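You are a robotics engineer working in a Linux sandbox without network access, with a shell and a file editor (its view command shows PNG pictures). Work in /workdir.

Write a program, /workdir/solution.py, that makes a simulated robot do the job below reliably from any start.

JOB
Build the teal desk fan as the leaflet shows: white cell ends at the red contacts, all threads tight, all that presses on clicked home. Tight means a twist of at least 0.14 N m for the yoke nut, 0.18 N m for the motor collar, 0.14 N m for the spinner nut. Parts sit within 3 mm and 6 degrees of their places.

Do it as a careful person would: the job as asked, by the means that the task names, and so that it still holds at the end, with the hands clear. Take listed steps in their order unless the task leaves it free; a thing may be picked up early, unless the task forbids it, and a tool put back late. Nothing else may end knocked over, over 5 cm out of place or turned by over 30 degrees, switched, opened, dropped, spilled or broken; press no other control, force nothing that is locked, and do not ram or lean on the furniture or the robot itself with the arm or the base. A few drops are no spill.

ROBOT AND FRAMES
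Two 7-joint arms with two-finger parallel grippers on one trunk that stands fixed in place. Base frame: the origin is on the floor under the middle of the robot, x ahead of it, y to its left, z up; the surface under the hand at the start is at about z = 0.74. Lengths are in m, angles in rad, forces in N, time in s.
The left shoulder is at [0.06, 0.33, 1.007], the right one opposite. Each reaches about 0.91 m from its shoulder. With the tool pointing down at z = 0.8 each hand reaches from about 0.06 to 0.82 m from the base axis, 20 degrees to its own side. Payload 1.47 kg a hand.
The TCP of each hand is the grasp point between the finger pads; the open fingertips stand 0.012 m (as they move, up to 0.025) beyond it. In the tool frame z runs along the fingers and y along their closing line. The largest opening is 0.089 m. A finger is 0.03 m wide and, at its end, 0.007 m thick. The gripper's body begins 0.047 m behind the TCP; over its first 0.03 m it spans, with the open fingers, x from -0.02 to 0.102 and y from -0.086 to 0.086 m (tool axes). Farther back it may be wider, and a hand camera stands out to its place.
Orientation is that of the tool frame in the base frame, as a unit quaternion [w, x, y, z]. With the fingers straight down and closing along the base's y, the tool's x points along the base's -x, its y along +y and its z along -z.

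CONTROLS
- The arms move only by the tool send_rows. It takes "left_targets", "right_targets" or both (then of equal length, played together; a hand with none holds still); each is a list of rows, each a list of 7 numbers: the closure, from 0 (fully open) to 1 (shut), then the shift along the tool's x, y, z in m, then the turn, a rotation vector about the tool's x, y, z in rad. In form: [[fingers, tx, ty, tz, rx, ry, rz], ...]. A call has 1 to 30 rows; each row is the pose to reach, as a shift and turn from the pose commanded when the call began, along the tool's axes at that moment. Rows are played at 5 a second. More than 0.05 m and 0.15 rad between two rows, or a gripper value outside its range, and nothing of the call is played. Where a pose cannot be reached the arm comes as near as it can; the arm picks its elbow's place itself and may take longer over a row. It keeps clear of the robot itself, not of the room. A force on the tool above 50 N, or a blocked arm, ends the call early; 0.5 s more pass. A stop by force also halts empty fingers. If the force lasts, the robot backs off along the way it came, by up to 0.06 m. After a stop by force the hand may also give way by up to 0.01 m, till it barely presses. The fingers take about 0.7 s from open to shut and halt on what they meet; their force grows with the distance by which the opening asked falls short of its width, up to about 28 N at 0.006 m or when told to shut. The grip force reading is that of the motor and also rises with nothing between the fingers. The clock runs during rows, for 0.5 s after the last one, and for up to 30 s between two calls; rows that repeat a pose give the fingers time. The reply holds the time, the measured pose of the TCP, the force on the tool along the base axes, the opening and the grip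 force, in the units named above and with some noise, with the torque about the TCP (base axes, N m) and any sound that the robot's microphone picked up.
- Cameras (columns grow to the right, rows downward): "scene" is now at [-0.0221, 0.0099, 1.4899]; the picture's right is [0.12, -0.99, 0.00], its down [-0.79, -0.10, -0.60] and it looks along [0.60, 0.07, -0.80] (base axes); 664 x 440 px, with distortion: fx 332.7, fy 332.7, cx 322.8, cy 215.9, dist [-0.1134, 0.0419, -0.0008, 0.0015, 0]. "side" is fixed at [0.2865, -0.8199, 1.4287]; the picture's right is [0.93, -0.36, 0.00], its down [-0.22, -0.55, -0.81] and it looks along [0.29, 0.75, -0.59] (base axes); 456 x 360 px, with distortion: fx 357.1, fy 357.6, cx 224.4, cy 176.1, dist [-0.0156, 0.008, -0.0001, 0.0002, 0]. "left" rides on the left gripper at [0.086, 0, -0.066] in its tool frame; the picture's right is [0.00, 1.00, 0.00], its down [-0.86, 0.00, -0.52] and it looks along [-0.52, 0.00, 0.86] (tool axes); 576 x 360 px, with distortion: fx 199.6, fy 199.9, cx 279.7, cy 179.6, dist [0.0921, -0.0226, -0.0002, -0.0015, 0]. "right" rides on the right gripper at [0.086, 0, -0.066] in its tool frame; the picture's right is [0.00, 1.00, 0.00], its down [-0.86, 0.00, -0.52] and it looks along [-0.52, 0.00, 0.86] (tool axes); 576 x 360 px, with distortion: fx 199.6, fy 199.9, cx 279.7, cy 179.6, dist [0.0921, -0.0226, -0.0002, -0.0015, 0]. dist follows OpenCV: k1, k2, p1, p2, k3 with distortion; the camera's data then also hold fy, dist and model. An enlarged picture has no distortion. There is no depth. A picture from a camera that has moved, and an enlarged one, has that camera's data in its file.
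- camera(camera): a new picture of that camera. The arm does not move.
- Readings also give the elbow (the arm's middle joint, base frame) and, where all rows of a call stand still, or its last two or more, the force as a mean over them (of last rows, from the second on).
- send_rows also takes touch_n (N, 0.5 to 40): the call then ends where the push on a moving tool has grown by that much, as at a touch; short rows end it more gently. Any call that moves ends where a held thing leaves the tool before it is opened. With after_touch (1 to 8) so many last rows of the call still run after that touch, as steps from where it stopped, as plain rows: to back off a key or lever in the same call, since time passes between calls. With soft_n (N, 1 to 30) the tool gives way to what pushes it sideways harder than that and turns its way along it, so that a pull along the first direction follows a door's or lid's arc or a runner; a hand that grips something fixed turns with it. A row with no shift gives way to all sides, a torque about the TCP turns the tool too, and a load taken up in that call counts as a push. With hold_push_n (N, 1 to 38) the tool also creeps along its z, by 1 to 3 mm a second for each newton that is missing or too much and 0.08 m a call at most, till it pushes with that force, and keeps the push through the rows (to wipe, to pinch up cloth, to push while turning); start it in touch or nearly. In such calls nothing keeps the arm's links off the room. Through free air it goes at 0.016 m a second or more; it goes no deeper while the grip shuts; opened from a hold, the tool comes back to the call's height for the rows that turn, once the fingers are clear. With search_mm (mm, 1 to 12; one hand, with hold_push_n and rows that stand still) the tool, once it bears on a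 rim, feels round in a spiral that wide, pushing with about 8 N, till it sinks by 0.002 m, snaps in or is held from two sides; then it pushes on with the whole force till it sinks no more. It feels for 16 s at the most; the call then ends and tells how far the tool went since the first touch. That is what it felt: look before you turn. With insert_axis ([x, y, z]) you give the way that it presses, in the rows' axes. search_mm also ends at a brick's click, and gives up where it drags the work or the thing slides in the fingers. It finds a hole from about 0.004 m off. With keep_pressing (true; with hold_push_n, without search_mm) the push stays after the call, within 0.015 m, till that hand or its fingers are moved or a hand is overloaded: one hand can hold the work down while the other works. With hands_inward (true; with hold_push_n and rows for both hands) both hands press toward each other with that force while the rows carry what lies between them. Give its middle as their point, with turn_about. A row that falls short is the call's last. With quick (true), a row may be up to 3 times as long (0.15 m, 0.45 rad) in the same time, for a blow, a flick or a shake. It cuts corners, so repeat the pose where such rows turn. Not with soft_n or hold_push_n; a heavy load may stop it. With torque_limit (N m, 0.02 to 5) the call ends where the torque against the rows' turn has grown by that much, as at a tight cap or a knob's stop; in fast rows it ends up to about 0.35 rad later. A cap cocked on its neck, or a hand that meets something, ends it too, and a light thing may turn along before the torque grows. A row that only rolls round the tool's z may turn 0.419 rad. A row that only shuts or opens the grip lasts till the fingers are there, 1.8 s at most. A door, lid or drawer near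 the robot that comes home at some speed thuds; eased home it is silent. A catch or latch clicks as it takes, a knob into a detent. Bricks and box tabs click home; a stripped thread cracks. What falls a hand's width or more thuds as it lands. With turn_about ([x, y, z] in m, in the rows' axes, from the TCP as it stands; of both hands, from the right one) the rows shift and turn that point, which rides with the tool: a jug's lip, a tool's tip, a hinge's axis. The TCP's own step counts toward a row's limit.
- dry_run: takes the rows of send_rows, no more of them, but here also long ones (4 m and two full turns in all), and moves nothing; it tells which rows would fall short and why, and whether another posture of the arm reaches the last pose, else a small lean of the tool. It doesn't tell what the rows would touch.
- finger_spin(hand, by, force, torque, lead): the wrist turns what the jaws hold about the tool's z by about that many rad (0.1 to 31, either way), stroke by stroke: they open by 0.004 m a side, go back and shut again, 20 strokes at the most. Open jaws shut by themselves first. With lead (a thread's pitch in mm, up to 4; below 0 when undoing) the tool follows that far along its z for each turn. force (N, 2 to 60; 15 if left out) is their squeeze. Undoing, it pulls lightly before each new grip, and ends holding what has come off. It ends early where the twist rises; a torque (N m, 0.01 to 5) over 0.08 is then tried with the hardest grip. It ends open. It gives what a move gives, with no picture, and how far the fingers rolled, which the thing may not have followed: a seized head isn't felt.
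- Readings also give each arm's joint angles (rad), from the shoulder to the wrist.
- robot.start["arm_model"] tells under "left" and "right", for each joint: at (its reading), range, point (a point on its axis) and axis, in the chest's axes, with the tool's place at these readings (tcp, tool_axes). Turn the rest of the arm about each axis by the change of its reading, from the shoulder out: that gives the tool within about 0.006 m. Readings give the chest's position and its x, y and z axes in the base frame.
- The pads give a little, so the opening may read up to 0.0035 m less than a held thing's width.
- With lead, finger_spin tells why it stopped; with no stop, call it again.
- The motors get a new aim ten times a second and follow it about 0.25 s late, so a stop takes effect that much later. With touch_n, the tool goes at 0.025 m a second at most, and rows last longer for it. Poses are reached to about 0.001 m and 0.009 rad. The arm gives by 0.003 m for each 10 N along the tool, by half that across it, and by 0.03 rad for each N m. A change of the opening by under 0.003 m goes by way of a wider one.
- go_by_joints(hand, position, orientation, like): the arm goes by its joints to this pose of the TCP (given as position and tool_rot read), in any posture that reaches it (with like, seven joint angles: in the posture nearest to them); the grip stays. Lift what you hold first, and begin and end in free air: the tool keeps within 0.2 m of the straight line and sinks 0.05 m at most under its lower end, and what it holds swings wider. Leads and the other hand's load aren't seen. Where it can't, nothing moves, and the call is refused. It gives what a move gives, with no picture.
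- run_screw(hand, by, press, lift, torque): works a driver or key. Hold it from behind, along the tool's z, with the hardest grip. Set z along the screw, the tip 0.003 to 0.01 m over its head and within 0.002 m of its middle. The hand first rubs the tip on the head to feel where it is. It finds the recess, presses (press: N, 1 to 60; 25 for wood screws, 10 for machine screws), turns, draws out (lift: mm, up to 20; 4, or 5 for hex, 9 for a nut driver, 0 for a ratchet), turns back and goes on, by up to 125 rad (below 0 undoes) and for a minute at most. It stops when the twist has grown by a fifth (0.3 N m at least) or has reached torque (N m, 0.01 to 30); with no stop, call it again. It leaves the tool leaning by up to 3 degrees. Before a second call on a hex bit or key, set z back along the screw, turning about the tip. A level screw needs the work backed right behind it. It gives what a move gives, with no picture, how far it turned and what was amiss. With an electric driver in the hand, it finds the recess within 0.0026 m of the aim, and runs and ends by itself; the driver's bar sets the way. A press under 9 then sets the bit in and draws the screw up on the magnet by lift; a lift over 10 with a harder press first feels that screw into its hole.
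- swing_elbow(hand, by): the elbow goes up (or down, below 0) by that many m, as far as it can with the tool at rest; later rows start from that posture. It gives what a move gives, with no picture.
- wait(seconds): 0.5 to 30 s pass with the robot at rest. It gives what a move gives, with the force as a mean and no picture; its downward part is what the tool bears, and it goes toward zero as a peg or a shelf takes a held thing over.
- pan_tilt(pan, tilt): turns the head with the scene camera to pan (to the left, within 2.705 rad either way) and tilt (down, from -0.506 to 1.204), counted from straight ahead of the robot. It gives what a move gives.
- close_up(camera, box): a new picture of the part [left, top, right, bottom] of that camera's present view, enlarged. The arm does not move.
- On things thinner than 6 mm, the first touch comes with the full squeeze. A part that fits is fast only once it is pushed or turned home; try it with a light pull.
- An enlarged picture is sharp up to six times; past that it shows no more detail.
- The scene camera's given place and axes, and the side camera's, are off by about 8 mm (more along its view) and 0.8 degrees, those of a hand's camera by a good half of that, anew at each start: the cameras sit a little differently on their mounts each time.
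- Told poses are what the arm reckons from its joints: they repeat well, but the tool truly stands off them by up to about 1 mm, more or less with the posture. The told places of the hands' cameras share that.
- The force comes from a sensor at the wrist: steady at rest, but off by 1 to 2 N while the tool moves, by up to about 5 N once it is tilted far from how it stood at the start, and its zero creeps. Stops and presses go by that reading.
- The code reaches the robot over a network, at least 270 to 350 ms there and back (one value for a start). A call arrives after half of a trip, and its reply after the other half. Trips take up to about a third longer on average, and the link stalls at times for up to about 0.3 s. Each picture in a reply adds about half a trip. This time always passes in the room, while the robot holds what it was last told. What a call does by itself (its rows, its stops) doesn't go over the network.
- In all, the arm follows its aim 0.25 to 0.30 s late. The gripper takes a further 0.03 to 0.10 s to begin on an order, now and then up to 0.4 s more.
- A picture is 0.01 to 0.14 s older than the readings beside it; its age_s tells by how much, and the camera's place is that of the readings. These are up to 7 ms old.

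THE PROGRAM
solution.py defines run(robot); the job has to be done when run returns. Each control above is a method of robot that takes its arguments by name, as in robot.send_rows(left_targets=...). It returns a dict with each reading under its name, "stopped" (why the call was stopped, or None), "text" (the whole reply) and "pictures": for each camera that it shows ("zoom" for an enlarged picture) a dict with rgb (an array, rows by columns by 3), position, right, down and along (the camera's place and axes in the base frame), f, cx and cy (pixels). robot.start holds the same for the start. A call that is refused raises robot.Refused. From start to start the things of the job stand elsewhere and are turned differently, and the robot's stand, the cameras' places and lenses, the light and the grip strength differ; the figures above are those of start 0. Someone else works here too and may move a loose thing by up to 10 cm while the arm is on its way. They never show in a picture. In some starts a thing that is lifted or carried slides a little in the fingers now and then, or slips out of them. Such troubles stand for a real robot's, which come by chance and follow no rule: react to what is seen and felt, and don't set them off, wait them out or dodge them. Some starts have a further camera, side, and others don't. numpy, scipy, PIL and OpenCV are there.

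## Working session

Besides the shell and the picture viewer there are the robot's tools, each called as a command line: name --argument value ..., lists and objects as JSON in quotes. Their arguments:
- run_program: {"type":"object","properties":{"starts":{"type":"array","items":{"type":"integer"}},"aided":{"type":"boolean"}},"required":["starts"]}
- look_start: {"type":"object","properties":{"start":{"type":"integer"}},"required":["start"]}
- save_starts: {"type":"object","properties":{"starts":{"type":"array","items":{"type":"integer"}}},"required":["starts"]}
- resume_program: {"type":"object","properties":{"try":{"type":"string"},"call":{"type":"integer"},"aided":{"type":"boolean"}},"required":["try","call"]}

Start 0 reads:
clock: 0.0
left_position: [0.4325, 0.1649, 1.056]
left_tool_rot: [0.0, 0.0, 1.0, 0.0]
left_wrist_force: [0.0, 0.0, 0.0]
left_wrist_torque: [0.0, 0.0, 0.0]
left_finger_gap: 0.0888
left_grip_force: 0.0
left_joint angles: [0.695, -0.251, -0.243, 2.04, -0.061, 1.347, -2.669]
left_elbow: [0.0499, 0.355, 1.3029]
right_position: [0.4371, -0.1512, 1.0351]
right_tool_rot: [0.0, -0.001, 1.0, 0.0]
right_wrist_force: [0.0, 0.0, 0.0]
right_wrist_torque: [0.0, 0.0, 0.0]
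right_finger_gap: 0.0888
right_grip_force: 0.0
right_joint angles: [1.452, -0.347, -0.874, 2.058, -0.272, 1.321, -2.464]
right_elbow: [0.092, -0.4019, 1.2941]
chest position: [0.0001, 0.0, 1.007]
chest axes: [[1.0, 0.0004, 0.0], [-0.0004, 1.0, 0.0], [0.0, 0.0, 1.0]]
head pan, tilt: [0.124, 0.925]
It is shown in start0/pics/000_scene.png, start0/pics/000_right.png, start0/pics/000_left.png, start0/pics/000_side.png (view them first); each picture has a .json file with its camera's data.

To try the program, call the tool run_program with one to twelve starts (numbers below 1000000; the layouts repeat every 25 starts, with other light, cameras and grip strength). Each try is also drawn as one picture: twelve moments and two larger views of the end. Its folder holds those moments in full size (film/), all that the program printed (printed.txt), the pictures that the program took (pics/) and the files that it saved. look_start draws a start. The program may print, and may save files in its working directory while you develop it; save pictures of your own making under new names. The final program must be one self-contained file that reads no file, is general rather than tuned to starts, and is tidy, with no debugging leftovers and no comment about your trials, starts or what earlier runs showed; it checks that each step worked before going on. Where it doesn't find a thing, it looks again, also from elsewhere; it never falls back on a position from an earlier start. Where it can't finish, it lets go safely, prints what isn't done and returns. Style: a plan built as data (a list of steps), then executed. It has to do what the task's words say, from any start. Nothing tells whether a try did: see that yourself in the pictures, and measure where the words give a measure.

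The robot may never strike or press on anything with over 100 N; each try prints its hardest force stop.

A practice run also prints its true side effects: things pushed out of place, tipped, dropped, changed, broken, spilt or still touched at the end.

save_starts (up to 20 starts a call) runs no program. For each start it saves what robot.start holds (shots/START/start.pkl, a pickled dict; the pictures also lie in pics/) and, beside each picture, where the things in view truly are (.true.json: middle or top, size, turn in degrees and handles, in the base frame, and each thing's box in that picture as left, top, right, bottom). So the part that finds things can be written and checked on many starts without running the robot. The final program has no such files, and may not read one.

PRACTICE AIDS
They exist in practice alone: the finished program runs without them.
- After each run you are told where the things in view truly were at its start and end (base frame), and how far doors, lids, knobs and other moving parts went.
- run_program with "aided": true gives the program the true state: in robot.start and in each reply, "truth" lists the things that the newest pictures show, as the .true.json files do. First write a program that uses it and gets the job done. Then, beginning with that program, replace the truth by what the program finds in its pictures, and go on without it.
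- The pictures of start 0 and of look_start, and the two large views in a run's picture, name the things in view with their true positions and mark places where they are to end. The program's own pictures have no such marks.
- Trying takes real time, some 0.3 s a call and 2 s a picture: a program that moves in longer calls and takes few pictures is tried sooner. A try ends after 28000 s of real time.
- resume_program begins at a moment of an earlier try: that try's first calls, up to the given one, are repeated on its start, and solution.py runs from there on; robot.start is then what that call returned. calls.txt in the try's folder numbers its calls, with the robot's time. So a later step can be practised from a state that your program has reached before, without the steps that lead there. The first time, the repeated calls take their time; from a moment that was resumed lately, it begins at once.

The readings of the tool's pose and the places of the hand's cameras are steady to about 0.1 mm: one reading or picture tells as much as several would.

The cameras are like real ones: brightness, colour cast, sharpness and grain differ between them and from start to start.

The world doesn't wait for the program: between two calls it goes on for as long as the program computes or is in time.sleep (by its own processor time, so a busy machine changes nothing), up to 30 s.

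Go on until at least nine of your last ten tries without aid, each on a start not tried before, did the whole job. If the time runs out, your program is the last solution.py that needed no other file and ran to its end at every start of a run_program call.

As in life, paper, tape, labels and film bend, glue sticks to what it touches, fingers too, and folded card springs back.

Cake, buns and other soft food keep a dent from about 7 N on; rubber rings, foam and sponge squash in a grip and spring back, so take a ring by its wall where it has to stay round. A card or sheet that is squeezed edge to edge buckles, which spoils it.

```bash
cd /workdir; ls -laR . | head -60; nproc; free -g; python3 -c "import cv2, numpy, scipy; print(cv2.__version__, numpy.__version__, scipy.__version__)"; pip list 2>/dev/null
```

```text
.:
total 16
drwxr-xr-x  4 agent agent 4096 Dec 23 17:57 .
drwxr-xr-x 22 root  root  4096 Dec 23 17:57 ..
drwxr-xr-x  2 agent agent 4096 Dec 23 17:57 pics
drwxr-xr-x  3 agent agent 4096 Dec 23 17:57 start0

./pics:
total 8
drwxr-xr-x 2 agent agent 4096 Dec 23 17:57 .
drwxr-xr-x 4 agent agent 4096 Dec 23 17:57 ..

./start0:
total 12
drwxr-xr-x 3 agent agent 4096 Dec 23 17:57 .
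drwxr-xr-x 4 agent agent 4096 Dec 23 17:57 ..
drwxr-xr-x 2 agent agent 4096 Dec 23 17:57 pics

./start0/pics:
total 1232
drwxr-xr-x 2 agent agent   4096 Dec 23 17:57 .
drwxr-xr-x 3 agent agent   4096 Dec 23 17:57 ..
-rw-r--r-- 1 agent agent    276 Jan  1  1970 000_left.json
-rw-r--r-- 1 agent agent 282528 Jan  1  1970 000_left.png
-rw-r--r-- 1 agent agent    277 Jan  1  1970 000_right.json
-rw-r--r-- 1 agent agent 315260 Jan  1  1970 000_right.png
-rw-r--r-- 1 agent agent    277 Jan  1  1970 000_scene.json
-rw-r--r-- 1 agent agent 410104 Jan  1  1970 000_scene.png
-rw-r--r-- 1 agent agent    276 Jan  1  1970 000_side.json
-rw-r--r-- 1 agent agent 223586 Jan  1  1970 000_side.png
2
               total        used        free      shared  buff/cache   available
Mem:               3           0           3           0           0           3
Swap:              0           0           0
4.12.0 2.3.5 1.16.1
```

View /workdir/start0/pics/000_scene.png

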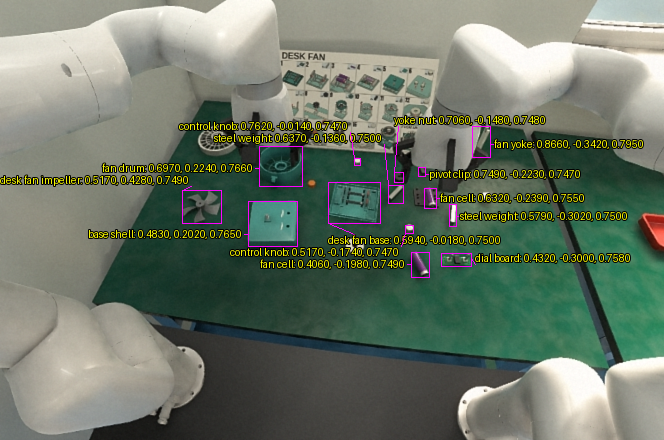

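View /workdir/start0/pics/000_right.png

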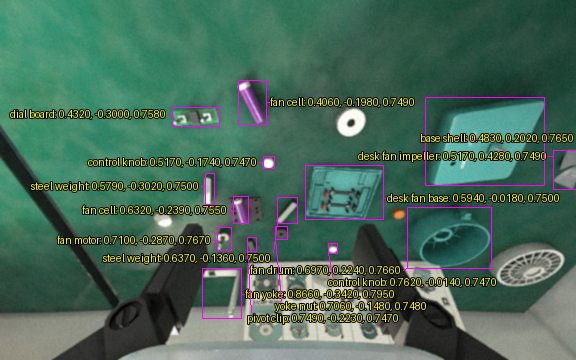

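View /workdir/start0/pics/000_left.png

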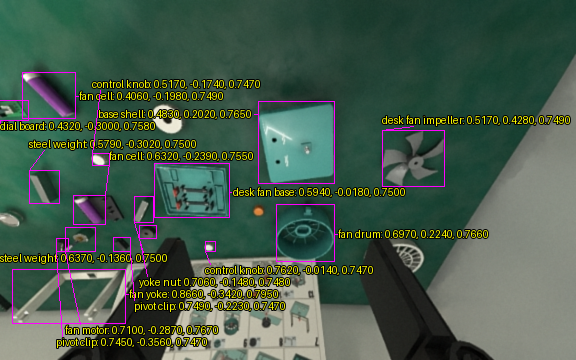

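View /workdir/start0/pics/000_side.png

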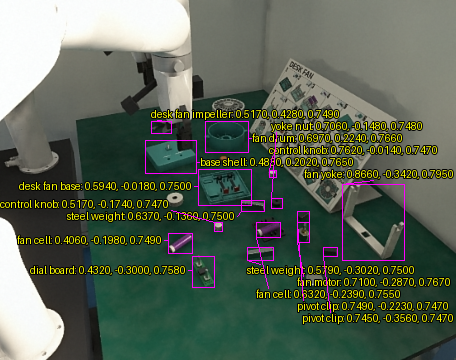

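save_starts --starts '[0,1,2,3,4,5,6,7,8,9,10,11,12,13,14,15,16,17,18,19]'

```text
shots/0: start.pkl, pics/000_scene.true.json, pics/000_right.true.json, pics/000_left.true.json, pics/000_side.true.json
shots/1: start.pkl, pics/000_scene.true.json, pics/000_right.true.json, pics/000_left.true.json, pics/000_side.true.json
shots/2: start.pkl, pics/000_scene.true.json, pics/000_right.true.json, pics/000_left.true.json, pics/000_side.true.json
shots/3: start.pkl, pics/000_scene.true.json, pics/000_right.true.json, pics/000_left.true.json, pics/000_side.true.json
shots/4: start.pkl, pics/000_scene.true.json, pics/000_right.true.json, pics/000_left.true.json, pics/000_side.true.json
shots/5: start.pkl, pics/000_scene.true.json, pics/000_right.true.json, pics/000_left.true.json, pics/000_side.true.json
shots/6: start.pkl, pics/000_scene.true.json, pics/000_right.true.json, pics/000_left.true.json, pics/000_side.true.json
shots/7: start.pkl, pics/000_scene.true.json, pics/000_right.true.json, pics/000_left.true.json, pics/000_side.true.json
shots/8: start.pkl, pics/000_scene.true.json, pics/000_right.true.json, pics/000_left.true.json, pics/000_side.true.json
shots/9: start.pkl, pics/000_scene.true.json, pics/000_right.true.json, pics/000_left.true.json, pics/000_side.true.json
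shots/10: start.pkl, pics/000_scene.true.json, pics/000_right.true.json, pics/000_left.true.json, pics/000_side.true.json
shots/11: start.pkl, pics/000_scene.true.json, pics/000_right.true.json, pics/000_left.true.json, pics/000_side.true.json
shots/12: start.pkl, pics/000_scene.true.json, pics/000_right.true.json, pics/000_left.true.json, pics/000_side.true.json
shots/13: start.pkl, pics/000_scene.true.json, pics/000_right.true.json, pics/000_left.true.json, pics/000_side.true.json
shots/14: start.pkl, pics/000_scene.true.json, pics/000_right.true.json, pics/000_left.true.json, pics/000_side.true.json
shots/15: start.pkl, pics/000_scene.true.json, pics/000_right.true.json, pics/000_left.true.json, pics/000_side.true.json
shots/16: start.pkl, pics/000_scene.true.json, pics/000_right.true.json, pics/000_left.true.json, pics/000_side.true.json
shots/17: start.pkl, pics/000_scene.true.json, pics/000_right.true.json, pics/000_left.true.json, pics/000_side.true.json
shots/18: start.pkl, pics/000_scene.true.json, pics/000_right.true.json, pics/000_left.true.json, pics/000_side.true.json
shots/19: start.pkl, pics/000_scene.true.json, pics/000_right.true.json, pics/000_left.true.json, pics/000_side.true.json
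```

```bash
cd /workdir; cat start0/pics/*.json; python3 -m pip list 2>/dev/null | head -50; python3 --version; which gcc g++ cc clang
```

```text
{"position": [0.3463, 0.1653, 1.122], "right": [-0.0006, 1.0, -0.0006], "down": [0.8559, 0.0009, 0.5172], "along": [0.5172, -0.0002, -0.8559], "f": 199.6, "cx": 279.7, "cy": 179.6, "fy": 199.9, "dist": [0.0921, -0.0226, -0.0002, -0.0015, 0], "model": "radial", "age_s": 0.034}{"position": [0.3514, -0.1517, 1.1013], "right": [-0.0009, 1.0, -0.0003], "down": [0.8559, 0.0009, 0.5171], "along": [0.5171, 0.0002, -0.8559], "f": 199.6, "cx": 279.7, "cy": 179.6, "fy": 199.9, "dist": [0.0921, -0.0226, -0.0002, -0.0015, 0], "model": "radial", "age_s": 0.021}{"position": [-0.0221, 0.0099, 1.4899], "right": [0.1237, -0.9923, 0.0], "down": [-0.792, -0.0987, -0.6024], "along": [0.5978, 0.0745, -0.7982], "f": 332.7, "cx": 322.8, "cy": 215.9, "fy": 332.7, "dist": [-0.1134, 0.0419, -0.0008, 0.0015, 0], "model": "radial", "age_s": 0.051}{"position": [0.2865, -0.8199, 1.4287], "right": [0.9316, -0.3635, 0.0], "down": [-0.2156, -0.5524, -0.8052], "along": [0.2927, 0.7501, -0.593], "f": 357.1, "cx": 224.4, "cy": 176.1, "fy": 357.6, "dist": [-0.0156, 0.008, -0.0001, 0.0002, 0], "model": "radial", "age_s": 0.042}Python 3.13.15which: no gcc in (/usr/local/sbin:/usr/local/bin:/usr/sbin:/usr/bin:/sbin:/bin)
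which: no g++ in (/usr/local/sbin:/usr/local/bin:/usr/sbin:/usr/bin:/sbin:/bin)
which: no cc in (/usr/local/sbin:/usr/local/bin:/usr/sbin:/usr/bin:/sbin:/bin)
which: no clang in (/usr/local/sbin:/usr/local/bin:/usr/sbin:/usr/bin:/sbin:/bin)
```

save_starts --starts '[20,21,22,23,24]'

```text
shots/20: start.pkl, pics/000_scene.true.json, pics/000_right.true.json, pics/000_left.true.json, pics/000_side.true.json
shots/21: start.pkl, pics/000_scene.true.json, pics/000_right.true.json, pics/000_left.true.json, pics/000_side.true.json
shots/22: start.pkl, pics/000_scene.true.json, pics/000_right.true.json, pics/000_left.true.json, pics/000_side.true.json
shots/23: start.pkl, pics/000_scene.true.json, pics/000_right.true.json, pics/000_left.true.json, pics/000_side.true.json
shots/24: start.pkl, pics/000_scene.true.json, pics/000_right.true.json, pics/000_left.true.json, pics/000_side.true.json
```

```bash
cd /workdir; ls -la shots/0 shots/0/pics; cat shots/0/pics/000_scene.true.json; echo; python3 -c "
import pickle
d=pickle.load(open('shots/0/start.pkl','rb'))
for k,v in d.items():
    if k=='pictures':
        for c,p in v.items(): print(c,{kk:(vv.shape if hasattr(vv,'shape') and kk=='rgb' else vv) for kk,vv in p.items()})
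    else: print(k,':',v)
"
```

```text
shots/0:
total 2572
drwxr-xr-x  3 agent agent    4096 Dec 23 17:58 .
drwxr-xr-x 27 agent agent    4096 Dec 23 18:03 ..
drwxr-xr-x  2 agent agent    4096 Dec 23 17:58 pics
-rw-r--r--  1 agent agent 2618713 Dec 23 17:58 start.pkl

shots/0/pics:
total 1196
drwxr-xr-x 2 agent agent   4096 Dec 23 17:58 .
drwxr-xr-x 3 agent agent   4096 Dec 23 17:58 ..
-rw-r--r-- 1 agent agent    276 Jan  1  1970 000_left.json
-rw-r--r-- 1 agent agent 264754 Jan  1  1970 000_left.png
-rw-r--r-- 1 agent agent   2750 Jan  1  1970 000_left.true.json
-rw-r--r-- 1 agent agent    277 Jan  1  1970 000_right.json
-rw-r--r-- 1 agent agent 301572 Jan  1  1970 000_right.png
-rw-r--r-- 1 agent agent   2732 Jan  1  1970 000_right.true.json
-rw-r--r-- 1 agent agent    277 Jan  1  1970 000_scene.json
-rw-r--r-- 1 agent agent 404852 Jan  1  1970 000_scene.png
-rw-r--r-- 1 agent agent   2705 Jan  1  1970 000_scene.true.json
-rw-r--r-- 1 agent agent    276 Jan  1  1970 000_side.json
-rw-r--r-- 1 agent agent 208657 Jan  1  1970 000_side.png
-rw-r--r-- 1 agent agent   2763 Jan  1  1970 000_side.true.json
{"time_s": 0.0, "things": [{"name": "desk fan base", "centre": [0.594, -0.018, 0.75], "size": [0.138, 0.128, 0.021], "yaw": -94.0, "tilt": 0, "foot_top_z": [0.74, 0.761], "box": [328, 182, 380, 223]}, {"name": "steel weight", "centre": [0.637, -0.136, 0.75], "size": [0.012, 0.064, 0.02], "yaw": -124.0, "tilt": 0, "foot_top_z": [0.74, 0.76], "box": [388, 185, 403, 203]}, {"name": "steel weight", "centre": [0.579, -0.302, 0.75], "size": [0.012, 0.064, 0.02], "yaw": 80.0, "tilt": 0, "foot_top_z": [0.74, 0.76], "box": [449, 204, 456, 226]}, {"name": "fan yoke", "centre": [0.866, -0.342, 0.795], "size": [0.16, 0.026, 0.111], "yaw": -89.0, "tilt": 0, "foot_top_z": [0.74, 0.851],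 "box": [472, 126, 490, 157]}, {"name": "fan drum", "centre": [0.697, 0.224, 0.766], "size": [0.16, 0.13, 0.052], "yaw": 176.0, "tilt": 0, "foot_top_z": [0.74, 0.792], "box": [259, 146, 302, 186]}, {"name": "fan motor", "centre": [0.71, -0.287, 0.767], "size": [0.022, 0.028, 0.055], "yaw": -166.0, "tilt": 0, "foot_top_z": [0.74, 0.795]}, {"name": "desk fan impeller", "centre": [0.517, 0.428, 0.749], "size": [0.111, 0.114, 0.019], "yaw": 20.0, "tilt": 0, "foot_top_z": [0.74, 0.759], "box": [182, 190, 221, 223]}, {"name": "fan cell", "centre": [0.632, -0.239, 0.755], "size": [0.065, 0.018, 0.018], "yaw": -171.0, "tilt": 11, "foot_top_z": [0.744, 0.766], "box": [424, 188, 436, 208]}, {"name": "fan cell", "centre": [0.406, -0.198, 0.749], "size": [0.065, 0.018, 0.018], "yaw": -156.0, "tilt": 0, "foot_top_z": [0.74, 0.758], "box": [411, 252, 429, 277]}, {"name": "dial board", "centre": [0.432, -0.3, 0.758], "size": [0.076, 0.024, 0.036], "yaw": -84.0, "tilt": 0, "foot_top_z": [0.74, 0.776], "box": [441, 253, 471, 266]}, {"name": "base shell", "centre": [0.483, 0.202, 0.765], "size": [0.138, 0.128, 0.05], "yaw": 8.0, "tilt": 0, "foot_top_z": [0.74, 0.789], "box": [248, 201, 297, 246]}, {"name": "control knob", "centre": [0.517, -0.174, 0.747], "size": [0.02, 0.02, 0.014], "yaw": 124.0, "tilt": 0, "foot_top_z": [0.74, 0.754], "box": [405, 225, 413, 233]}, {"name": "control knob", "centre": [0.762, -0.014, 0.747], "size": [0.02, 0.02, 0.014], "yaw": -97.0, "tilt": 0, "foot_top_z": [0.74, 0.754], "box": [354, 158, 360, 165]}, {"name": "yoke nut", "centre": [0.706, -0.148, 0.748], "size": [0.03, 0.03, 0.016], "yaw": 92.0, "tilt": 0, "foot_top_z": [0.74, 0.756], "box": [394, 172, 403, 182]}, {"name": "pivot clip", "centre": [0.749, -0.223, 0.747], "size": [0.013, 0.031, 0.014], "yaw":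 104.0, "tilt": 0, "foot_top_z": [0.74, 0.754], "box": [418, 167, 425, 176]}, {"name": "pivot clip", "centre": [0.745, -0.356, 0.747], "size": [0.013, 0.031, 0.014], "yaw": 61.0, "tilt": 0, "foot_top_z": [0.74, 0.754]}]}
stopped : None
text : clock: 0.0
left_position: [0.4325, 0.1649, 1.056]
left_tool_rot: [0.0, 0.0, 1.0, 0.0]
left_wrist_force: [0.0, 0.0, 0.0]
left_wrist_torque: [0.0, 0.0, 0.0]
left_finger_gap: 0.0888
left_grip_force: 0.0
left_joint angles: [0.695, -0.251, -0.243, 2.04, -0.061, 1.347, -2.669]
left_elbow: [0.0499, 0.355, 1.3029]
right_position: [0.4371, -0.1512, 1.0351]
right_tool_rot: [0.0, -0.001, 1.0, 0.0]
right_wrist_force: [0.0, 0.0, 0.0]
right_wrist_torque: [0.0, 0.0, 0.0]
right_finger_gap: 0.0888
right_grip_force: 0.0
right_joint angles: [1.452, -0.347, -0.874, 2.058, -0.272, 1.321, -2.464]
right_elbow: [0.092, -0.4019, 1.2941]
chest position: [0.0001, 0.0, 1.007]
chest axes: [[1.0, 0.0004, 0.0], [-0.0004, 1.0, 0.0], [0.0, 0.0, 1.0]]
head pan, tilt: [0.124, 0.925]
clock : 0.0
left_position : [0.4325, 0.1649, 1.056]
left_tool_rot : [0.0, 0.0, 1.0, 0.0]
left_wrist_force : [0.0, 0.0, 0.0]
left_wrist_torque : [0.0, 0.0, 0.0]
left_finger_gap : 0.0888
left_grip_force : 0.0
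left_joint angles : [0.695, -0.251, -0.243, 2.04, -0.061, 1.347, -2.669]
left_elbow : [0.0499, 0.355, 1.3029]
right_position : [0.4371, -0.1512, 1.0351]
right_tool_rot : [0.0, -0.001, 1.0, 0.0]
right_wrist_force : [0.0, 0.0, 0.0]
right_wrist_torque : [0.0, 0.0, 0.0]
right_finger_gap : 0.0888
right_grip_force : 0.0
right_joint angles : [1.452, -0.347, -0.874, 2.058, -0.272, 1.321, -2.464]
right_elbow : [0.092, -0.4019, 1.2941]
chest position : [0.0001, 0.0, 1.007]
chest axes : [[1.0, 0.0004, 0.0], [-0.0004, 1.0, 0.0], [0.0, 0.0, 1.0]]
head pan, tilt : [0.124, 0.925]
scene {'position': array([-0.0221,  0.0099,  1.4899]), 'right': array([ 0.1237, -0.9923,  0.    ]), 'down': array([-0.792 , -0.0987, -0.6024]), 'along': array([ 0.5978,  0.0745, -0.7982]), 'f': 332.7, 'cx': 322.8, 'cy': 215.9, 'fy': 332.7, 'dist': array([-0.1134,  0.0419, -0.0008,  0.0015,  0.    ]), 'model': 'radial', 'age_s': 0.051, 'rgb': (440, 664, 3)}
right {'position': array([ 0.3514, -0.1517,  1.1013]), 'right': array([-9.e-04,  1.e+00, -3.e-04]), 'down': array([0.8559, 0.0009, 0.5171]), 'along': array([ 5.171e-01,  2.000e-04, -8.559e-01]), 'f': 199.6, 'cx': 279.7, 'cy': 179.6, 'fy': 199.9, 'dist': array([ 0.0921, -0.0226, -0.0002, -0.0015,  0.    ]), 'model': 'radial', 'age_s': 0.021, 'rgb': (360, 576, 3)}
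left {'position': array([0.3463, 0.1653, 1.122 ]), 'right': array([-6.e-04,  1.e+00, -6.e-04]), 'down': array([0.8559, 0.0009, 0.5172]), 'along': array([ 5.172e-01, -2.000e-04, -8.559e-01]), 'f': 199.6, 'cx': 279.7, 'cy': 179.6, 'fy': 199.9, 'dist': array([ 0.0921, -0.0226, -0.0002, -0.0015,  0.    ]), 'model': 'radial', 'age_s': 0.034, 'rgb': (360, 576, 3)}
side {'position': array([ 0.2865, -0.8199,  1.4287]), 'right': array([ 0.9316, -0.3635,  0.    ]), 'down': array([-0.2156, -0.5524, -0.8052]), 'along': array([ 0.2927,  0.7501, -0.593 ]), 'f': 357.1, 'cx': 224.4, 'cy': 176.1, 'fy': 357.6, 'dist': array([-0.0156,  0.008 , -0.0001,  0.0002,  0.    ]), 'model': 'radial', 'age_s': 0.042, 'rgb': (360, 456, 3)}
arm_model : {'left': {'at': [0.69447, -0.25185, -0.2433, 2.04029, -0.06178, 1.34652, -2.66896], 'range': [[-3.05433, 3.05433], [-2.02458, 2.05949], [-3.05433, 3.05433], [-0.05236, 3.15905], [-3.05433, 3.05433], [-1.65806, 3.10669], [-3.05433, 3.05433]], 'point': [[0.06, 0.33, 0.0], [0.06, 0.33, 0.0], [0.0039, 0.3767, 0.2838], [0.0499, 0.3549, 0.2965], [0.3648, 0.1993, 0.2957], [0.3648, 0.1993, 0.2957], [0.4324, 0.1648, 0.1986]], 'axis': [[0.0, 0.0, -1.0], [0.64, 0.7683, 0.0], [0.1914, -0.1595, -0.9685], [0.4419, 0.895, -0.06], [-0.8682, 0.4436, 0.2225], [0.455, 0.8905, 0.0001], [0.0001, -0.0002, 1.0]], 'slides': [False, False, False, False, False, False, False], 'tcp': [0.4324, 0.1648, 0.0488], 'tool_axes': [[-1.0, -0.0002, 0.0001], [-0.0002, 1.0, 0.0002], [-0.0001, 0.0002, -1.0]]}, 'right': {'at': [1.45281, -0.34784, -0.87458, 2.05722, -0.27279, 1.32191, -2.46458], 'range': [[-3.05433, 3.05433], [-2.02458, 2.05949], [-3.05433, 3.05433], [-0.05236, 3.15905], [-3.05433, 3.05433], [-1.65806, 3.10669], [-3.05433, 3.05433]], 'point': [[0.06, -0.33, 0.0], [0.06, -0.33, 0.0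], [0.0482, -0.4292, 0.2754], [0.092, -0.4025, 0.2869], [0.378, -0.1991, 0.2749], [0.378, -0.1991, 0.2749], [0.4372, -0.1514, 0.1779]], 'axis': [[0.0, 0.0, 1.0], [-0.9931, 0.1177, 0.0], [-0.0401, -0.3385, 0.9401], [-0.552, 0.7918, 0.2616], [0.755, 0.6077, -0.2462], [-0.6269, 0.7791, 0.0005], [-0.0002, 0.0004, -1.0]], 'slides': [False, False, False, False, False, False, False], 'tcp': [0.4372, -0.1514, 0.0281], 'tool_axes': [[-1.0, -0.0006, 0.0002], [-0.0006, 1.0, 0.0004], [-0.0002, 0.0004, -1.0]]}}
```

```bash
cd /workdir; mkdir -p v; python3 -c "
import cv2,numpy as np
ims=[cv2.imread(f'shots/{s}/pics/000_scene.png') for s in range(6)]
ims=[cv2.resize(i,(664,440)) for i in ims]
cv2.imwrite('v/a.png',np.vstack([np.hstack(ims[0:2]),np.hstack(ims[2:4]),np.hstack(ims[4:6])]))
"
python3 - <<'E'
import json,glob,pickle
for s in range(25):
    d=pickle.load(open(f'/workdir/shots/{s}/start.pkl','rb'))
    print(s,[ (c,d[c]['rgb'].shape[:2],d[c]['f']) for c in ('scene','left','right','side') if c in d], d['left_position'],d['right_position'],d['chest position'],d['head pan, tilt'])
E
```

```text
0 [] [0.4325, 0.1649, 1.056] [0.4371, -0.1512, 1.0351] [0.0001, 0.0, 1.007] [0.124, 0.925]
1 [] [0.4394, 0.1456, 1.0671] [0.4468, -0.2595, 1.008] [-0.0001, 0.0002, 1.0068] [0.096, 0.932]
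2 [] [0.4635, 0.2665, 0.9959] [0.4446, -0.1283, 1.0061] [-0.0001, -0.0001, 1.007] [-0.047, 0.897]
3 [] [0.4213, 0.1911, 1.0778] [0.4071, -0.2204, 1.0478] [0.0001, -0.0001, 1.007] [0.056, 0.918]
4 [] [0.3877, 0.0534, 1.0499] [0.4516, -0.3757, 0.9921] [-0.0, 0.0, 1.007] [0.056, 0.941]
5 [] [0.4526, 0.0957, 0.9914] [0.4232, -0.1863, 1.0686] [0.0, -0.0002, 1.0071] [-0.017, 0.909]
6 [] [0.4446, 0.2844, 1.0565] [0.3676, -0.1357, 1.0739] [-0.0001, 0.0001, 1.0071] [0.112, 0.932]
7 [] [0.3798, 0.0976, 1.0702] [0.4908, -0.32, 1.001] [-0.0, -0.0001, 1.007] [0.061, 0.92]
8 [] [0.387, 0.0596, 1.085] [0.4203, -0.3293, 1.042] [0.0, 0.0, 1.007] [-0.14, 0.953]
9 [] [0.456, 0.0809, 1.0059] [0.4187, -0.1965, 1.0479] [0.0002, 0.0, 1.0069] [0.077, 0.955]
10 [] [0.4351, 0.1571, 1.069] [0.4763, -0.3381, 1.0285] [0.0002, -0.0, 1.0072] [-0.082, 0.92]
11 [] [0.3959, 0.2393, 1.0746] [0.4485, -0.114, 1.0249] [0.0, -0.0001, 1.0069] [0.157, 0.93]
12 [] [0.4252, 0.1819, 1.0656] [0.5724, -0.2425, 0.9937] [-0.0002, -0.0, 1.0069] [-0.045, 0.925]
13 [] [0.475, 0.2852, 0.9876] [0.4252, -0.1821, 1.0257] [0.0, -0.0001, 1.007] [0.089, 0.927]
14 [] [0.4036, 0.227, 1.0674] [0.4359, -0.1553, 1.0409] [-0.0001, -0.0001, 1.007] [0.099, 0.916]
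15 [] [0.4011, 0.2313, 1.085] [0.3819, -0.0864, 1.0576] [0.0001, 0.0, 1.0071] [0.271, 0.979]
16 [] [0.4268, 0.1781, 1.0039] [0.4465, -0.1199, 0.9944] [0.0001, -0.0, 1.007] [0.0, 0.929]
17 [] [0.4642, 0.2541, 0.9855] [0.422, -0.1896, 1.0798] [-0.0, 0.0001, 1.0069] [0.248, 0.92]
18 [] [0.3893, 0.0434, 1.0848] [0.3701, -0.2775, 1.083] [-0.0001, -0.0, 1.0068] [-0.098, 0.881]
19 [] [0.4412, 0.1401, 1.0494] [0.4093, -0.2158, 1.0791] [0.0001, 0.0002, 1.0069] [-0.056, 0.925]
20 [] [0.4393, 0.1455, 1.0582] [0.4251, -0.1834, 1.0765] [0.0001, 0.0, 1.007] [0.035, 0.908]
21 [] [0.4516, 0.2908, 1.074] [0.443, -0.1333, 1.0022] [-0.0, 0.0, 1.0071] [0.281, 0.941]
22 [] [0.4476, 0.119, 1.0576] [0.33, -0.6261, 1.0481] [-0.0001, -0.0001, 1.0071] [-0.059, 0.911]
23 [] [0.4535, 0.2247, 1.0304] [0.4818, -0.2302, 1.005] [0.0001, 0.0, 1.0069] [0.108, 0.904]
24 [] [0.414, 0.2069, 1.0337] [0.4393, -0.1467, 0.9877] [-0.0001, 0.0001, 1.007] [0.04, 0.927]
```

View /workdir/v/a.png

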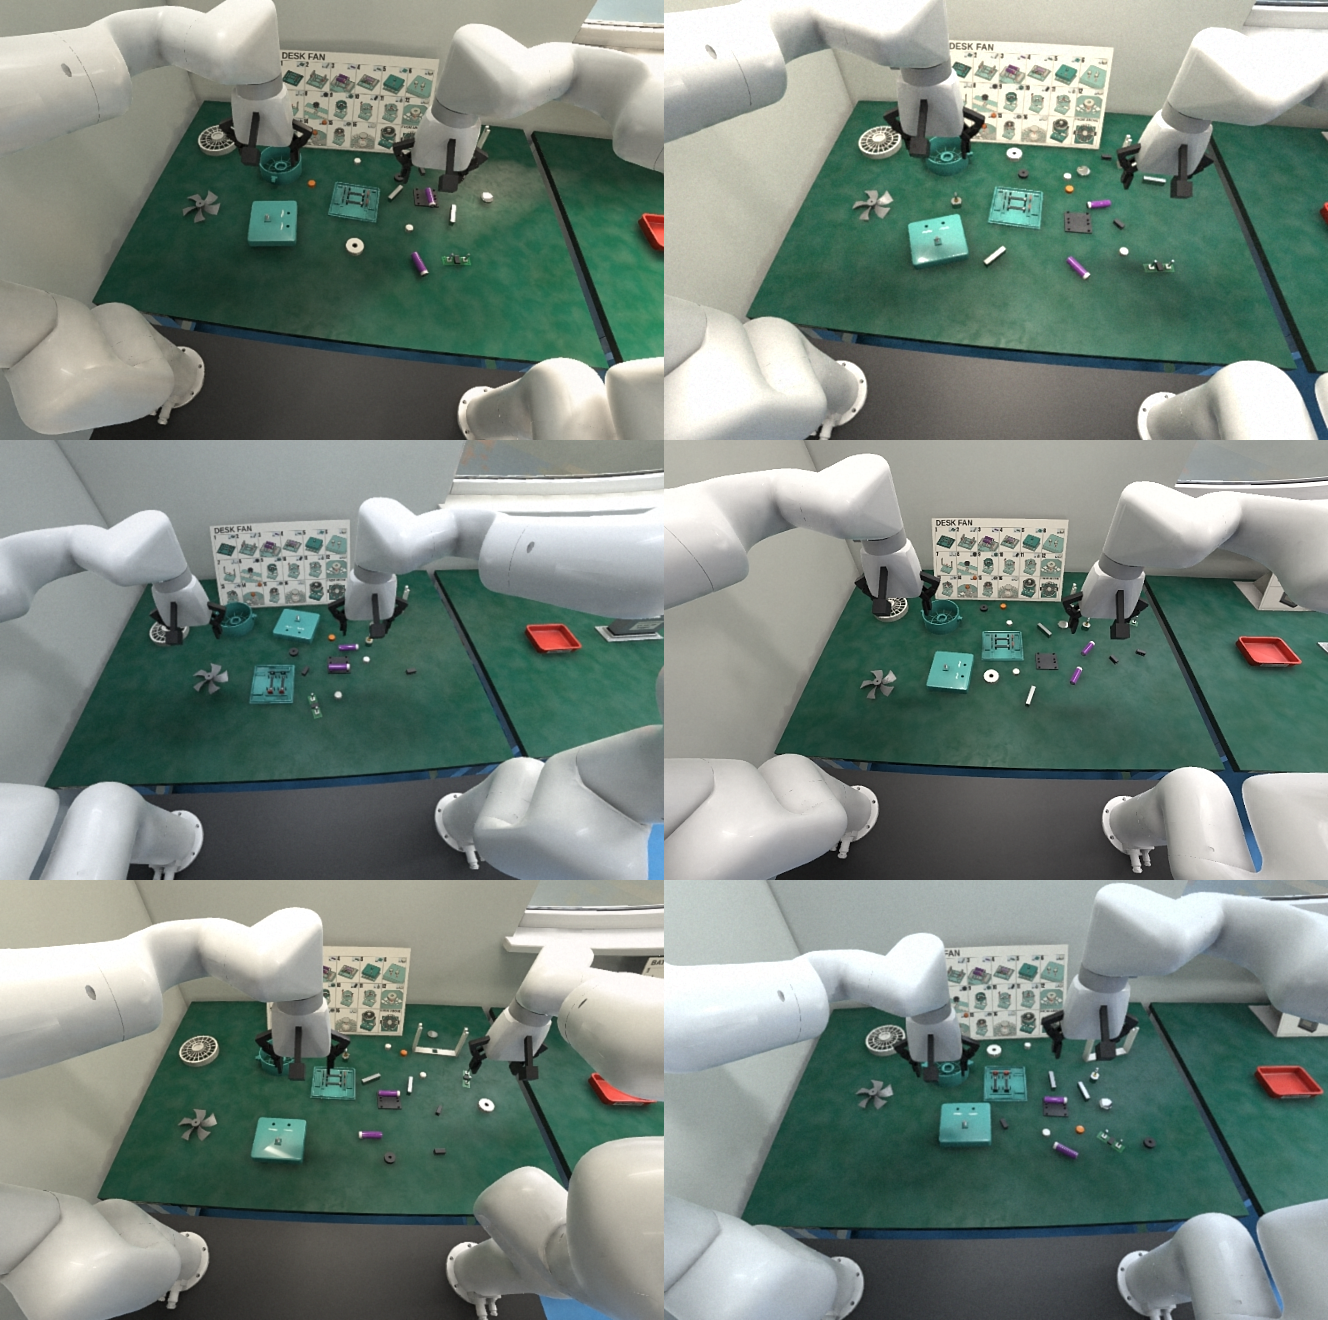

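```bash
cd /workdir; python3 - <<'E'
import json,glob,pickle
for s in range(25):
    d=pickle.load(open(f'/workdir/shots/{s}/start.pkl','rb'))
    print(s,[ (c,p['rgb'].shape[:2],p['f']) for c,p in d['pictures'].items()], d['pictures']['scene']['position'])
E
python3 - <<'E'
import json,glob,collections
import numpy as np
D=collections.defaultdict(list)
for s in range(25):
    seen={}
    for f in glob.glob(f'/workdir/shots/{s}/pics/*.true.json'):
        for t in json.load(open(f))['things']:
            seen[(t['name'],tuple(t['centre']))]=t
    for t in seen.values(): D[t['name']].append((s,t))
for n,L in D.items():
    c=np.array([t['centre'] for s,t in L])
    print(n,len(L),'x',c[:,0].min(),c[:,0].max(),'y',c[:,1].min(),c[:,1].max(),'z',c[:,2].min(),c[:,2].max(),set(tuple(t['size']) for s,t in L),set(t['tilt'] for s,t in L))
    print('    yaw',[int(t['yaw']) for s,t in L])
    print('    keys',set(k for s,t in L for k in t))
E
```

```text
0 [('scene', (440, 664), 332.7), ('right', (360, 576), 199.6), ('left', (360, 576), 199.6), ('side', (360, 456), 357.1)] [-0.0221  0.0099  1.4899]
1 [('scene', (440, 664), 344.8), ('right', (360, 576), 199.6), ('left', (360, 576), 199.6), ('side', (360, 456), 363.0)] [-0.0224  0.0076  1.4892]
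2 [('scene', (440, 664), 286.9), ('right', (360, 576), 199.6), ('left', (360, 576), 199.6), ('side', (360, 456), 383.6)] [-0.0198 -0.0039  1.4921]
3 [('scene', (440, 664), 276.9), ('right', (360, 576), 199.6), ('left', (360, 576), 199.6), ('side', (360, 456), 331.0)] [-0.0213  0.0044  1.4904]
4 [('scene', (440, 664), 297.0), ('right', (360, 576), 199.6), ('left', (360, 576), 199.6), ('side', (360, 456), 375.2)] [-0.0228  0.0044  1.4885]
5 [('scene', (440, 664), 320.1), ('right', (360, 576), 199.6), ('left', (360, 576), 199.6), ('side', (360, 456), 370.5)] [-2.0500e-02 -1.4000e-03  1.4911e+00]
6 [('scene', (440, 664), 323.2), ('right', (360, 576), 199.6), ('left', (360, 576), 199.6), ('side', (360, 456), 371.6)] [-0.0226  0.009   1.4892]
7 [('scene', (440, 664), 346.9), ('right', (360, 576), 199.6), ('left', (360, 576), 199.6), ('side', (360, 456), 395.2)] [-0.0214  0.0049  1.4902]
8 [('scene', (440, 664), 292.6), ('right', (360, 576), 199.6), ('left', (360, 576), 199.6), ('side', (360, 456), 369.6)] [-0.0241 -0.0109  1.4876]
9 [('scene', (440, 664), 325.7), ('right', (360, 576), 199.6), ('left', (360, 576), 199.6), ('side', (360, 456), 479.8)] [-0.0238  0.006   1.4875]
10 [('scene', (440, 664), 282.2), ('right', (360, 576), 199.6), ('left', (360, 576), 199.6), ('side', (360, 456), 395.2)] [-0.0215 -0.0066  1.4902]
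11 [('scene', (440, 664), 292.2), ('right', (360, 576), 199.6), ('left', (360, 576), 199.6), ('side', (360, 456), 327.6)] [-0.0229  0.0126  1.4893]
12 [('scene', (440, 664), 318.1), ('right', (360, 576), 199.6), ('left', (360, 576), 199.6), ('side', (360, 456), 481.0)] [-0.0217 -0.0037  1.4898]
13 [('scene', (440, 664), 318.8), ('right', (360, 576), 199.6), ('left', (360, 576), 199.6), ('side', (360, 456), 481.0)] [-0.0221  0.0072  1.4897]
14 [('scene', (440, 664), 336.5), ('right', (360, 576), 199.6), ('left', (360, 576), 199.6), ('side', (360, 456), 363.8)] [-0.0215  0.0081  1.4905]
15 [('scene', (440, 664), 323.8), ('right', (360, 576), 199.6), ('left', (360, 576), 199.6), ('side', (360, 456), 481.0)] [-0.028   0.0206  1.4855]
16 [('scene', (440, 664), 334.7), ('right', (360, 576), 199.6), ('left', (360, 576), 199.6), ('side', (360, 456), 346.6)] [-0.0218  0.      1.4896]
17 [('scene', (440, 664), 340.9), ('right', (360, 576), 199.6), ('left', (360, 576), 199.6), ('side', (360, 456), 481.0)] [-0.0237  0.0199  1.4903]
18 [('scene', (440, 664), 314.3), ('right', (360, 576), 199.6), ('left', (360, 576), 199.6), ('side', (360, 456), 366.9)] [-0.0191 -0.0081  1.4934]
19 [('scene', (440, 664), 328.2), ('right', (360, 576), 199.6), ('left', (360, 576), 199.6), ('side', (360, 456), 383.2)] [-0.0216 -0.0045  1.4898]
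20 [('scene', (440, 664), 358.6), ('right', (360, 576), 199.6), ('left', (360, 576), 199.6), ('side', (360, 456), 460.0)] [-0.0204  0.0028  1.4913]
21 [('scene', (440, 664), 375.2), ('right', (360, 576), 199.6), ('left', (360, 576), 199.6), ('side', (360, 456), 361.4)] [-0.0257  0.022   1.4885]
22 [('scene', (440, 664), 333.0), ('right', (360, 576), 199.6), ('left', (360, 576), 199.6), ('side', (360, 456), 424.1)] [-0.0209 -0.0048  1.4909]
23 [('scene', (440, 664), 316.1), ('right', (360, 576), 199.6), ('left', (360, 576), 199.6), ('side', (360, 456), 481.0)] [-0.0207  0.0089  1.4915]
24 [('scene', (440, 664), 371.4), ('right', (360, 576), 199.6), ('left', (360, 576), 199.6), ('side', (360, 456), 354.6)] [-0.0217  0.0032  1.4898]
desk fan base 25 x 0.406 0.729 y -0.232 0.194 z 0.75 0.75 {(0.138, 0.128, 0.021)} {0}
    yaw [-94, -94, 177, -88, -92, -2, -160, -90, 100, -124, -90, -90, -90, -90, -89, -93, -91, -90, -10, -87, -92, -73, -170, -91, -90]
    keys {'yaw', 'centre', 'box', 'tilt', 'name', 'foot_top_z', 'size'}
steel weight 50 x 0.347 0.904 y -0.573 0.228 z 0.75 0.75 {(0.012, 0.064, 0.02)} {0}
    yaw [-124, 80, 174, -132, -32, 1, -53, -110, 27, -102, 90, 102, -4, 60, 79, -132, -89, 9, 37, 33, 114, -115, -144, 39, 120, -113, 178, 10, 169, -130, -63, 72, 31, -84, 140, 90, 3, 96, 125, -164, -146, 49, -15, 124, -31, -101, -102, -82, -40, 34]
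    keys {'yaw', 'centre', 'box', 'tilt', 'name', 'foot_top_z', 'size'}
fan yoke 25 x 0.65 0.866 y -0.432 -0.097 z 0.795 0.795 {(0.16, 0.026, 0.111)} {0}
    yaw [-89, -87, -90, -91, -96, -76, -90, -93, -89, -87, -114, -62, -83, -79, -89, -87, -83, -113, -83, -83, -107, -87, -87, -96, -91]
    keys {'yaw', 'centre', 'box', 'tilt', 'name', 'foot_top_z', 'size'}
fan drum 25 x 0.668 0.793 y 0.058 0.381 z 0.766 0.766 {(0.16, 0.13, 0.052)} {0}
    yaw [176, 92, -89, 77, -77, 93, -75, -89, -91, -99, -93, 173, -87, -93, -97, -82, -87, -90, -179, -83, -95, -89, -1, -87, -88]
    keys {'yaw', 'centre', 'box', 'tilt', 'name', 'foot_top_z', 'size'}
fan motor 25 x 0.294 0.81 y -0.377 0.157 z 0.767 0.767 {(0.022, 0.028, 0.055)} {0}
    yaw [-166, 15, -104, 160, 76, 58, -158, -60, 172, 38, -166, 131, -45, 156, 159, -1, -73, -30, -81, -78, -89, 99, -123, 39, -46]
    keys {'yaw', 'centre', 'box', 'tilt', 'name', 'foot_top_z', 'size'}
desk fan impeller 25 x 0.401 0.647 y 0.235 0.572 z 0.749 0.749 {(0.111, 0.114, 0.019)} {0}
    yaw [20, 138, 32, -150, 50, -28, 107, -22, 137, -1, 60, 157, 88, -8, 133, 23, 26, 129, 82, -90, 93, 110, -152, -129, 176]
    keys {'yaw', 'centre', 'box', 'tilt', 'name', 'foot_top_z', 'size'}
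fan cell 50 x 0.379 0.727 y -0.41 0.124 z 0.749 0.757 {(0.065, 0.018, 0.018)} {0, 1, 3, 132, 11, 14, 15}
    yaw [-171, -156, 102, -138, -89, -92, -30, -40, -90, 90, -95, 56, 6, -70, -141, -87, 140, -81, -89, -68, -94, -154, 76, -51, 16, 83, -102, 82, -57, 22, -112, 74, -155, -19, -75, -80, 157, -8, -80, 146, -105, -169, -88, -88, 135, 80, 45, -71, 170, 5]
    keys {'yaw', 'centre', 'box', 'tilt', 'name', 'foot_top_z', 'size'}
dial board 25 x 0.311 0.904 y -0.506 -0.004 z 0.758 0.758 {(0.076, 0.024, 0.036)} {0}
    yaw [-84, 95, 13, 66, 165, 46, -41, -89, 122, -69, 43, -34, -153, -163, 86, -26, 86, -5, -114, -168, -151, 178, 92, -39, -171]
    keys {'yaw', 'centre', 'box', 'tilt', 'name', 'foot_top_z', 'size'}
base shell 25 x 0.378 0.712 y -0.047 0.383 z 0.765 0.765 {(0.138, 0.128, 0.05)} {0}
    yaw [8, 109, -107, -4, 88, 90, 4, 88, -156, -79, -91, 70, -67, 90, 9, 122, -24, 128, -89, 69, 29, 81, 13, 72, 175]
    keys {'yaw', 'centre', 'box', 'tilt', 'name', 'foot_top_z', 'size'}
control knob 50 x 0.347 0.871 y -0.438 0.299 z 0.747 0.747 {(0.02, 0.02, 0.014)} {0}
    yaw [124, -97, -68, 176, 136, -168, 128, -23, 136, 172, -5, 45, 98, -102, 46, 13, 159, -86, -7, 137, -113, -56, 179, 32, -72, -37, -54, 15, 110, 12, 3, 104, 38, -65, -155, 4, 38, 151, 156, -39, 141, 151, 134, -150, -73, -143, -86, -20, 7, 53]
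    keys {'yaw', 'centre', 'box', 'tilt', 'name', 'foot_top_z', 'size'}
yoke nut 25 x 0.335 0.836 y -0.478 0.147 z 0.748 0.748 {(0.03, 0.03, 0.016)} {0}
    yaw [92, -101, -106, -147, 136, -154, 151, 115, 179, 68, 38, 165, 64, -89, 111, -115, -95, 6, -93, 100, 6, 59, -6, -48, 170]
    keys {'yaw', 'centre', 'box', 'tilt', 'name', 'foot_top_z', 'size'}
pivot clip 50 x 0.314 0.92 y -0.512 0.071 z 0.747 0.747 {(0.013, 0.031, 0.014)} {0}
    yaw [104, 61, -3, -48, 62, 8, 119, 158, -119, 2, -54, -68, -144, 98, -69, -10, -152, -159, -11, 69, -141, -97, -61, 74, -95, -102, -148, -72, -76, 44, 142, 154, 29, 128, 99, 118, 56, 3, -177, 69, 129, -105, 152, -83, -2, 141, 175, -28, 142, 136]
    keys {'yaw', 'centre', 'box', 'tilt', 'name', 'foot_top_z', 'size'}
```

```bash
mkdir -p /workdir/dev; cd /workdir; cat > dev/base.py <<'E'
import numpy as np, cv2, pickle, time
from scipy.spatial.transform import Rotation as Rot

def qmat(q):
    return Rot.from_quat([q[1], q[2], q[3], q[0]]).as_matrix()
def matq(R):
    x, y, z, w = Rot.from_matrix(R).as_quat()
    return [float(w), float(x), float(y), float(z)]
DOWN = np.diag([-1.0, 1.0, -1.0])
def down(yaw=0.0, pitch=0.0):
    return Rot.from_euler('z', yaw).as_matrix() @ DOWN @ Rot.from_euler('y', pitch).as_matrix()

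class Arm:
    def __init__(s, robot, side):
        s.r, s.side = robot, side
        s.p = np.array(robot.start[side + '_position']); s.R = qmat(robot.start[side + '_tool_rot']); s.g = 0.0
    def go(s, p=None, R=None, g=None, step=0.045, **kw):
        p = s.p if p is None else np.array(p, float); R = s.R if R is None else R
        if g is not None: s.g = g
        while True:
            d = s.R.T @ (p - s.p); w = Rot.from_matrix(s.R.T @ R).as_rotvec()
            n = int(max(1, np.ceil(np.linalg.norm(d) / step), np.ceil(np.linalg.norm(w) / 0.14)))
            m = min(n, 30)
            rows = [[s.g, *map(float, d * (i + 1) / n), *map(float, w * (i + 1) / n)] for i in range(m)]
            out = s.r.send_rows(**{s.side + '_targets': rows}, **kw)
            s.p = s.p + s.R @ d * m / n; s.R = s.R @ Rot.from_rotvec(w * m / n).as_matrix()
            if out['stopped']:
                print('STOP', out['stopped']); s.p = np.array(out[s.side + '_position']); s.R = qmat(out[s.side + '_tool_rot'])
                return out
            if m == n: return out
E
cat dev/base.py > solution.py; cat >> solution.py <<'E'
def run(robot):
    L, R = Arm(robot, 'left'), Arm(robot, 'right')
    o = L.go([0.35, 0.5, 1.05]); print(o['text']); print(o.keys(), o['pictures'].keys())
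    o = R.go([0.35, -0.5, 1.05]); print(o['text'])
    o = robot.camera(camera='scene'); print(o['text']); print(o.keys())
    for j in range(3):
        for i in range(3):
            t=time.time()
            o = robot.close_up(camera='scene', box=[262+i*46, 84+j*24, 262+i*46+56, 84+j*24+37]); 
            print(o['text'], {k:(v.shape if k=='rgb' else v) for k,v in o['pictures']['zoom'].items()}, time.time()-t)
    o = robot.close_up(camera='scene', box=[255, 70, 415, 170]); print(o['text'])
    for b in ([180,140,330,240],[300,140,450,240],[180,190,330,290],[300,190,450,290],[400,130,550,230]):
        robot.close_up(camera='scene', box=b)
E
```

```text
(no output)
```

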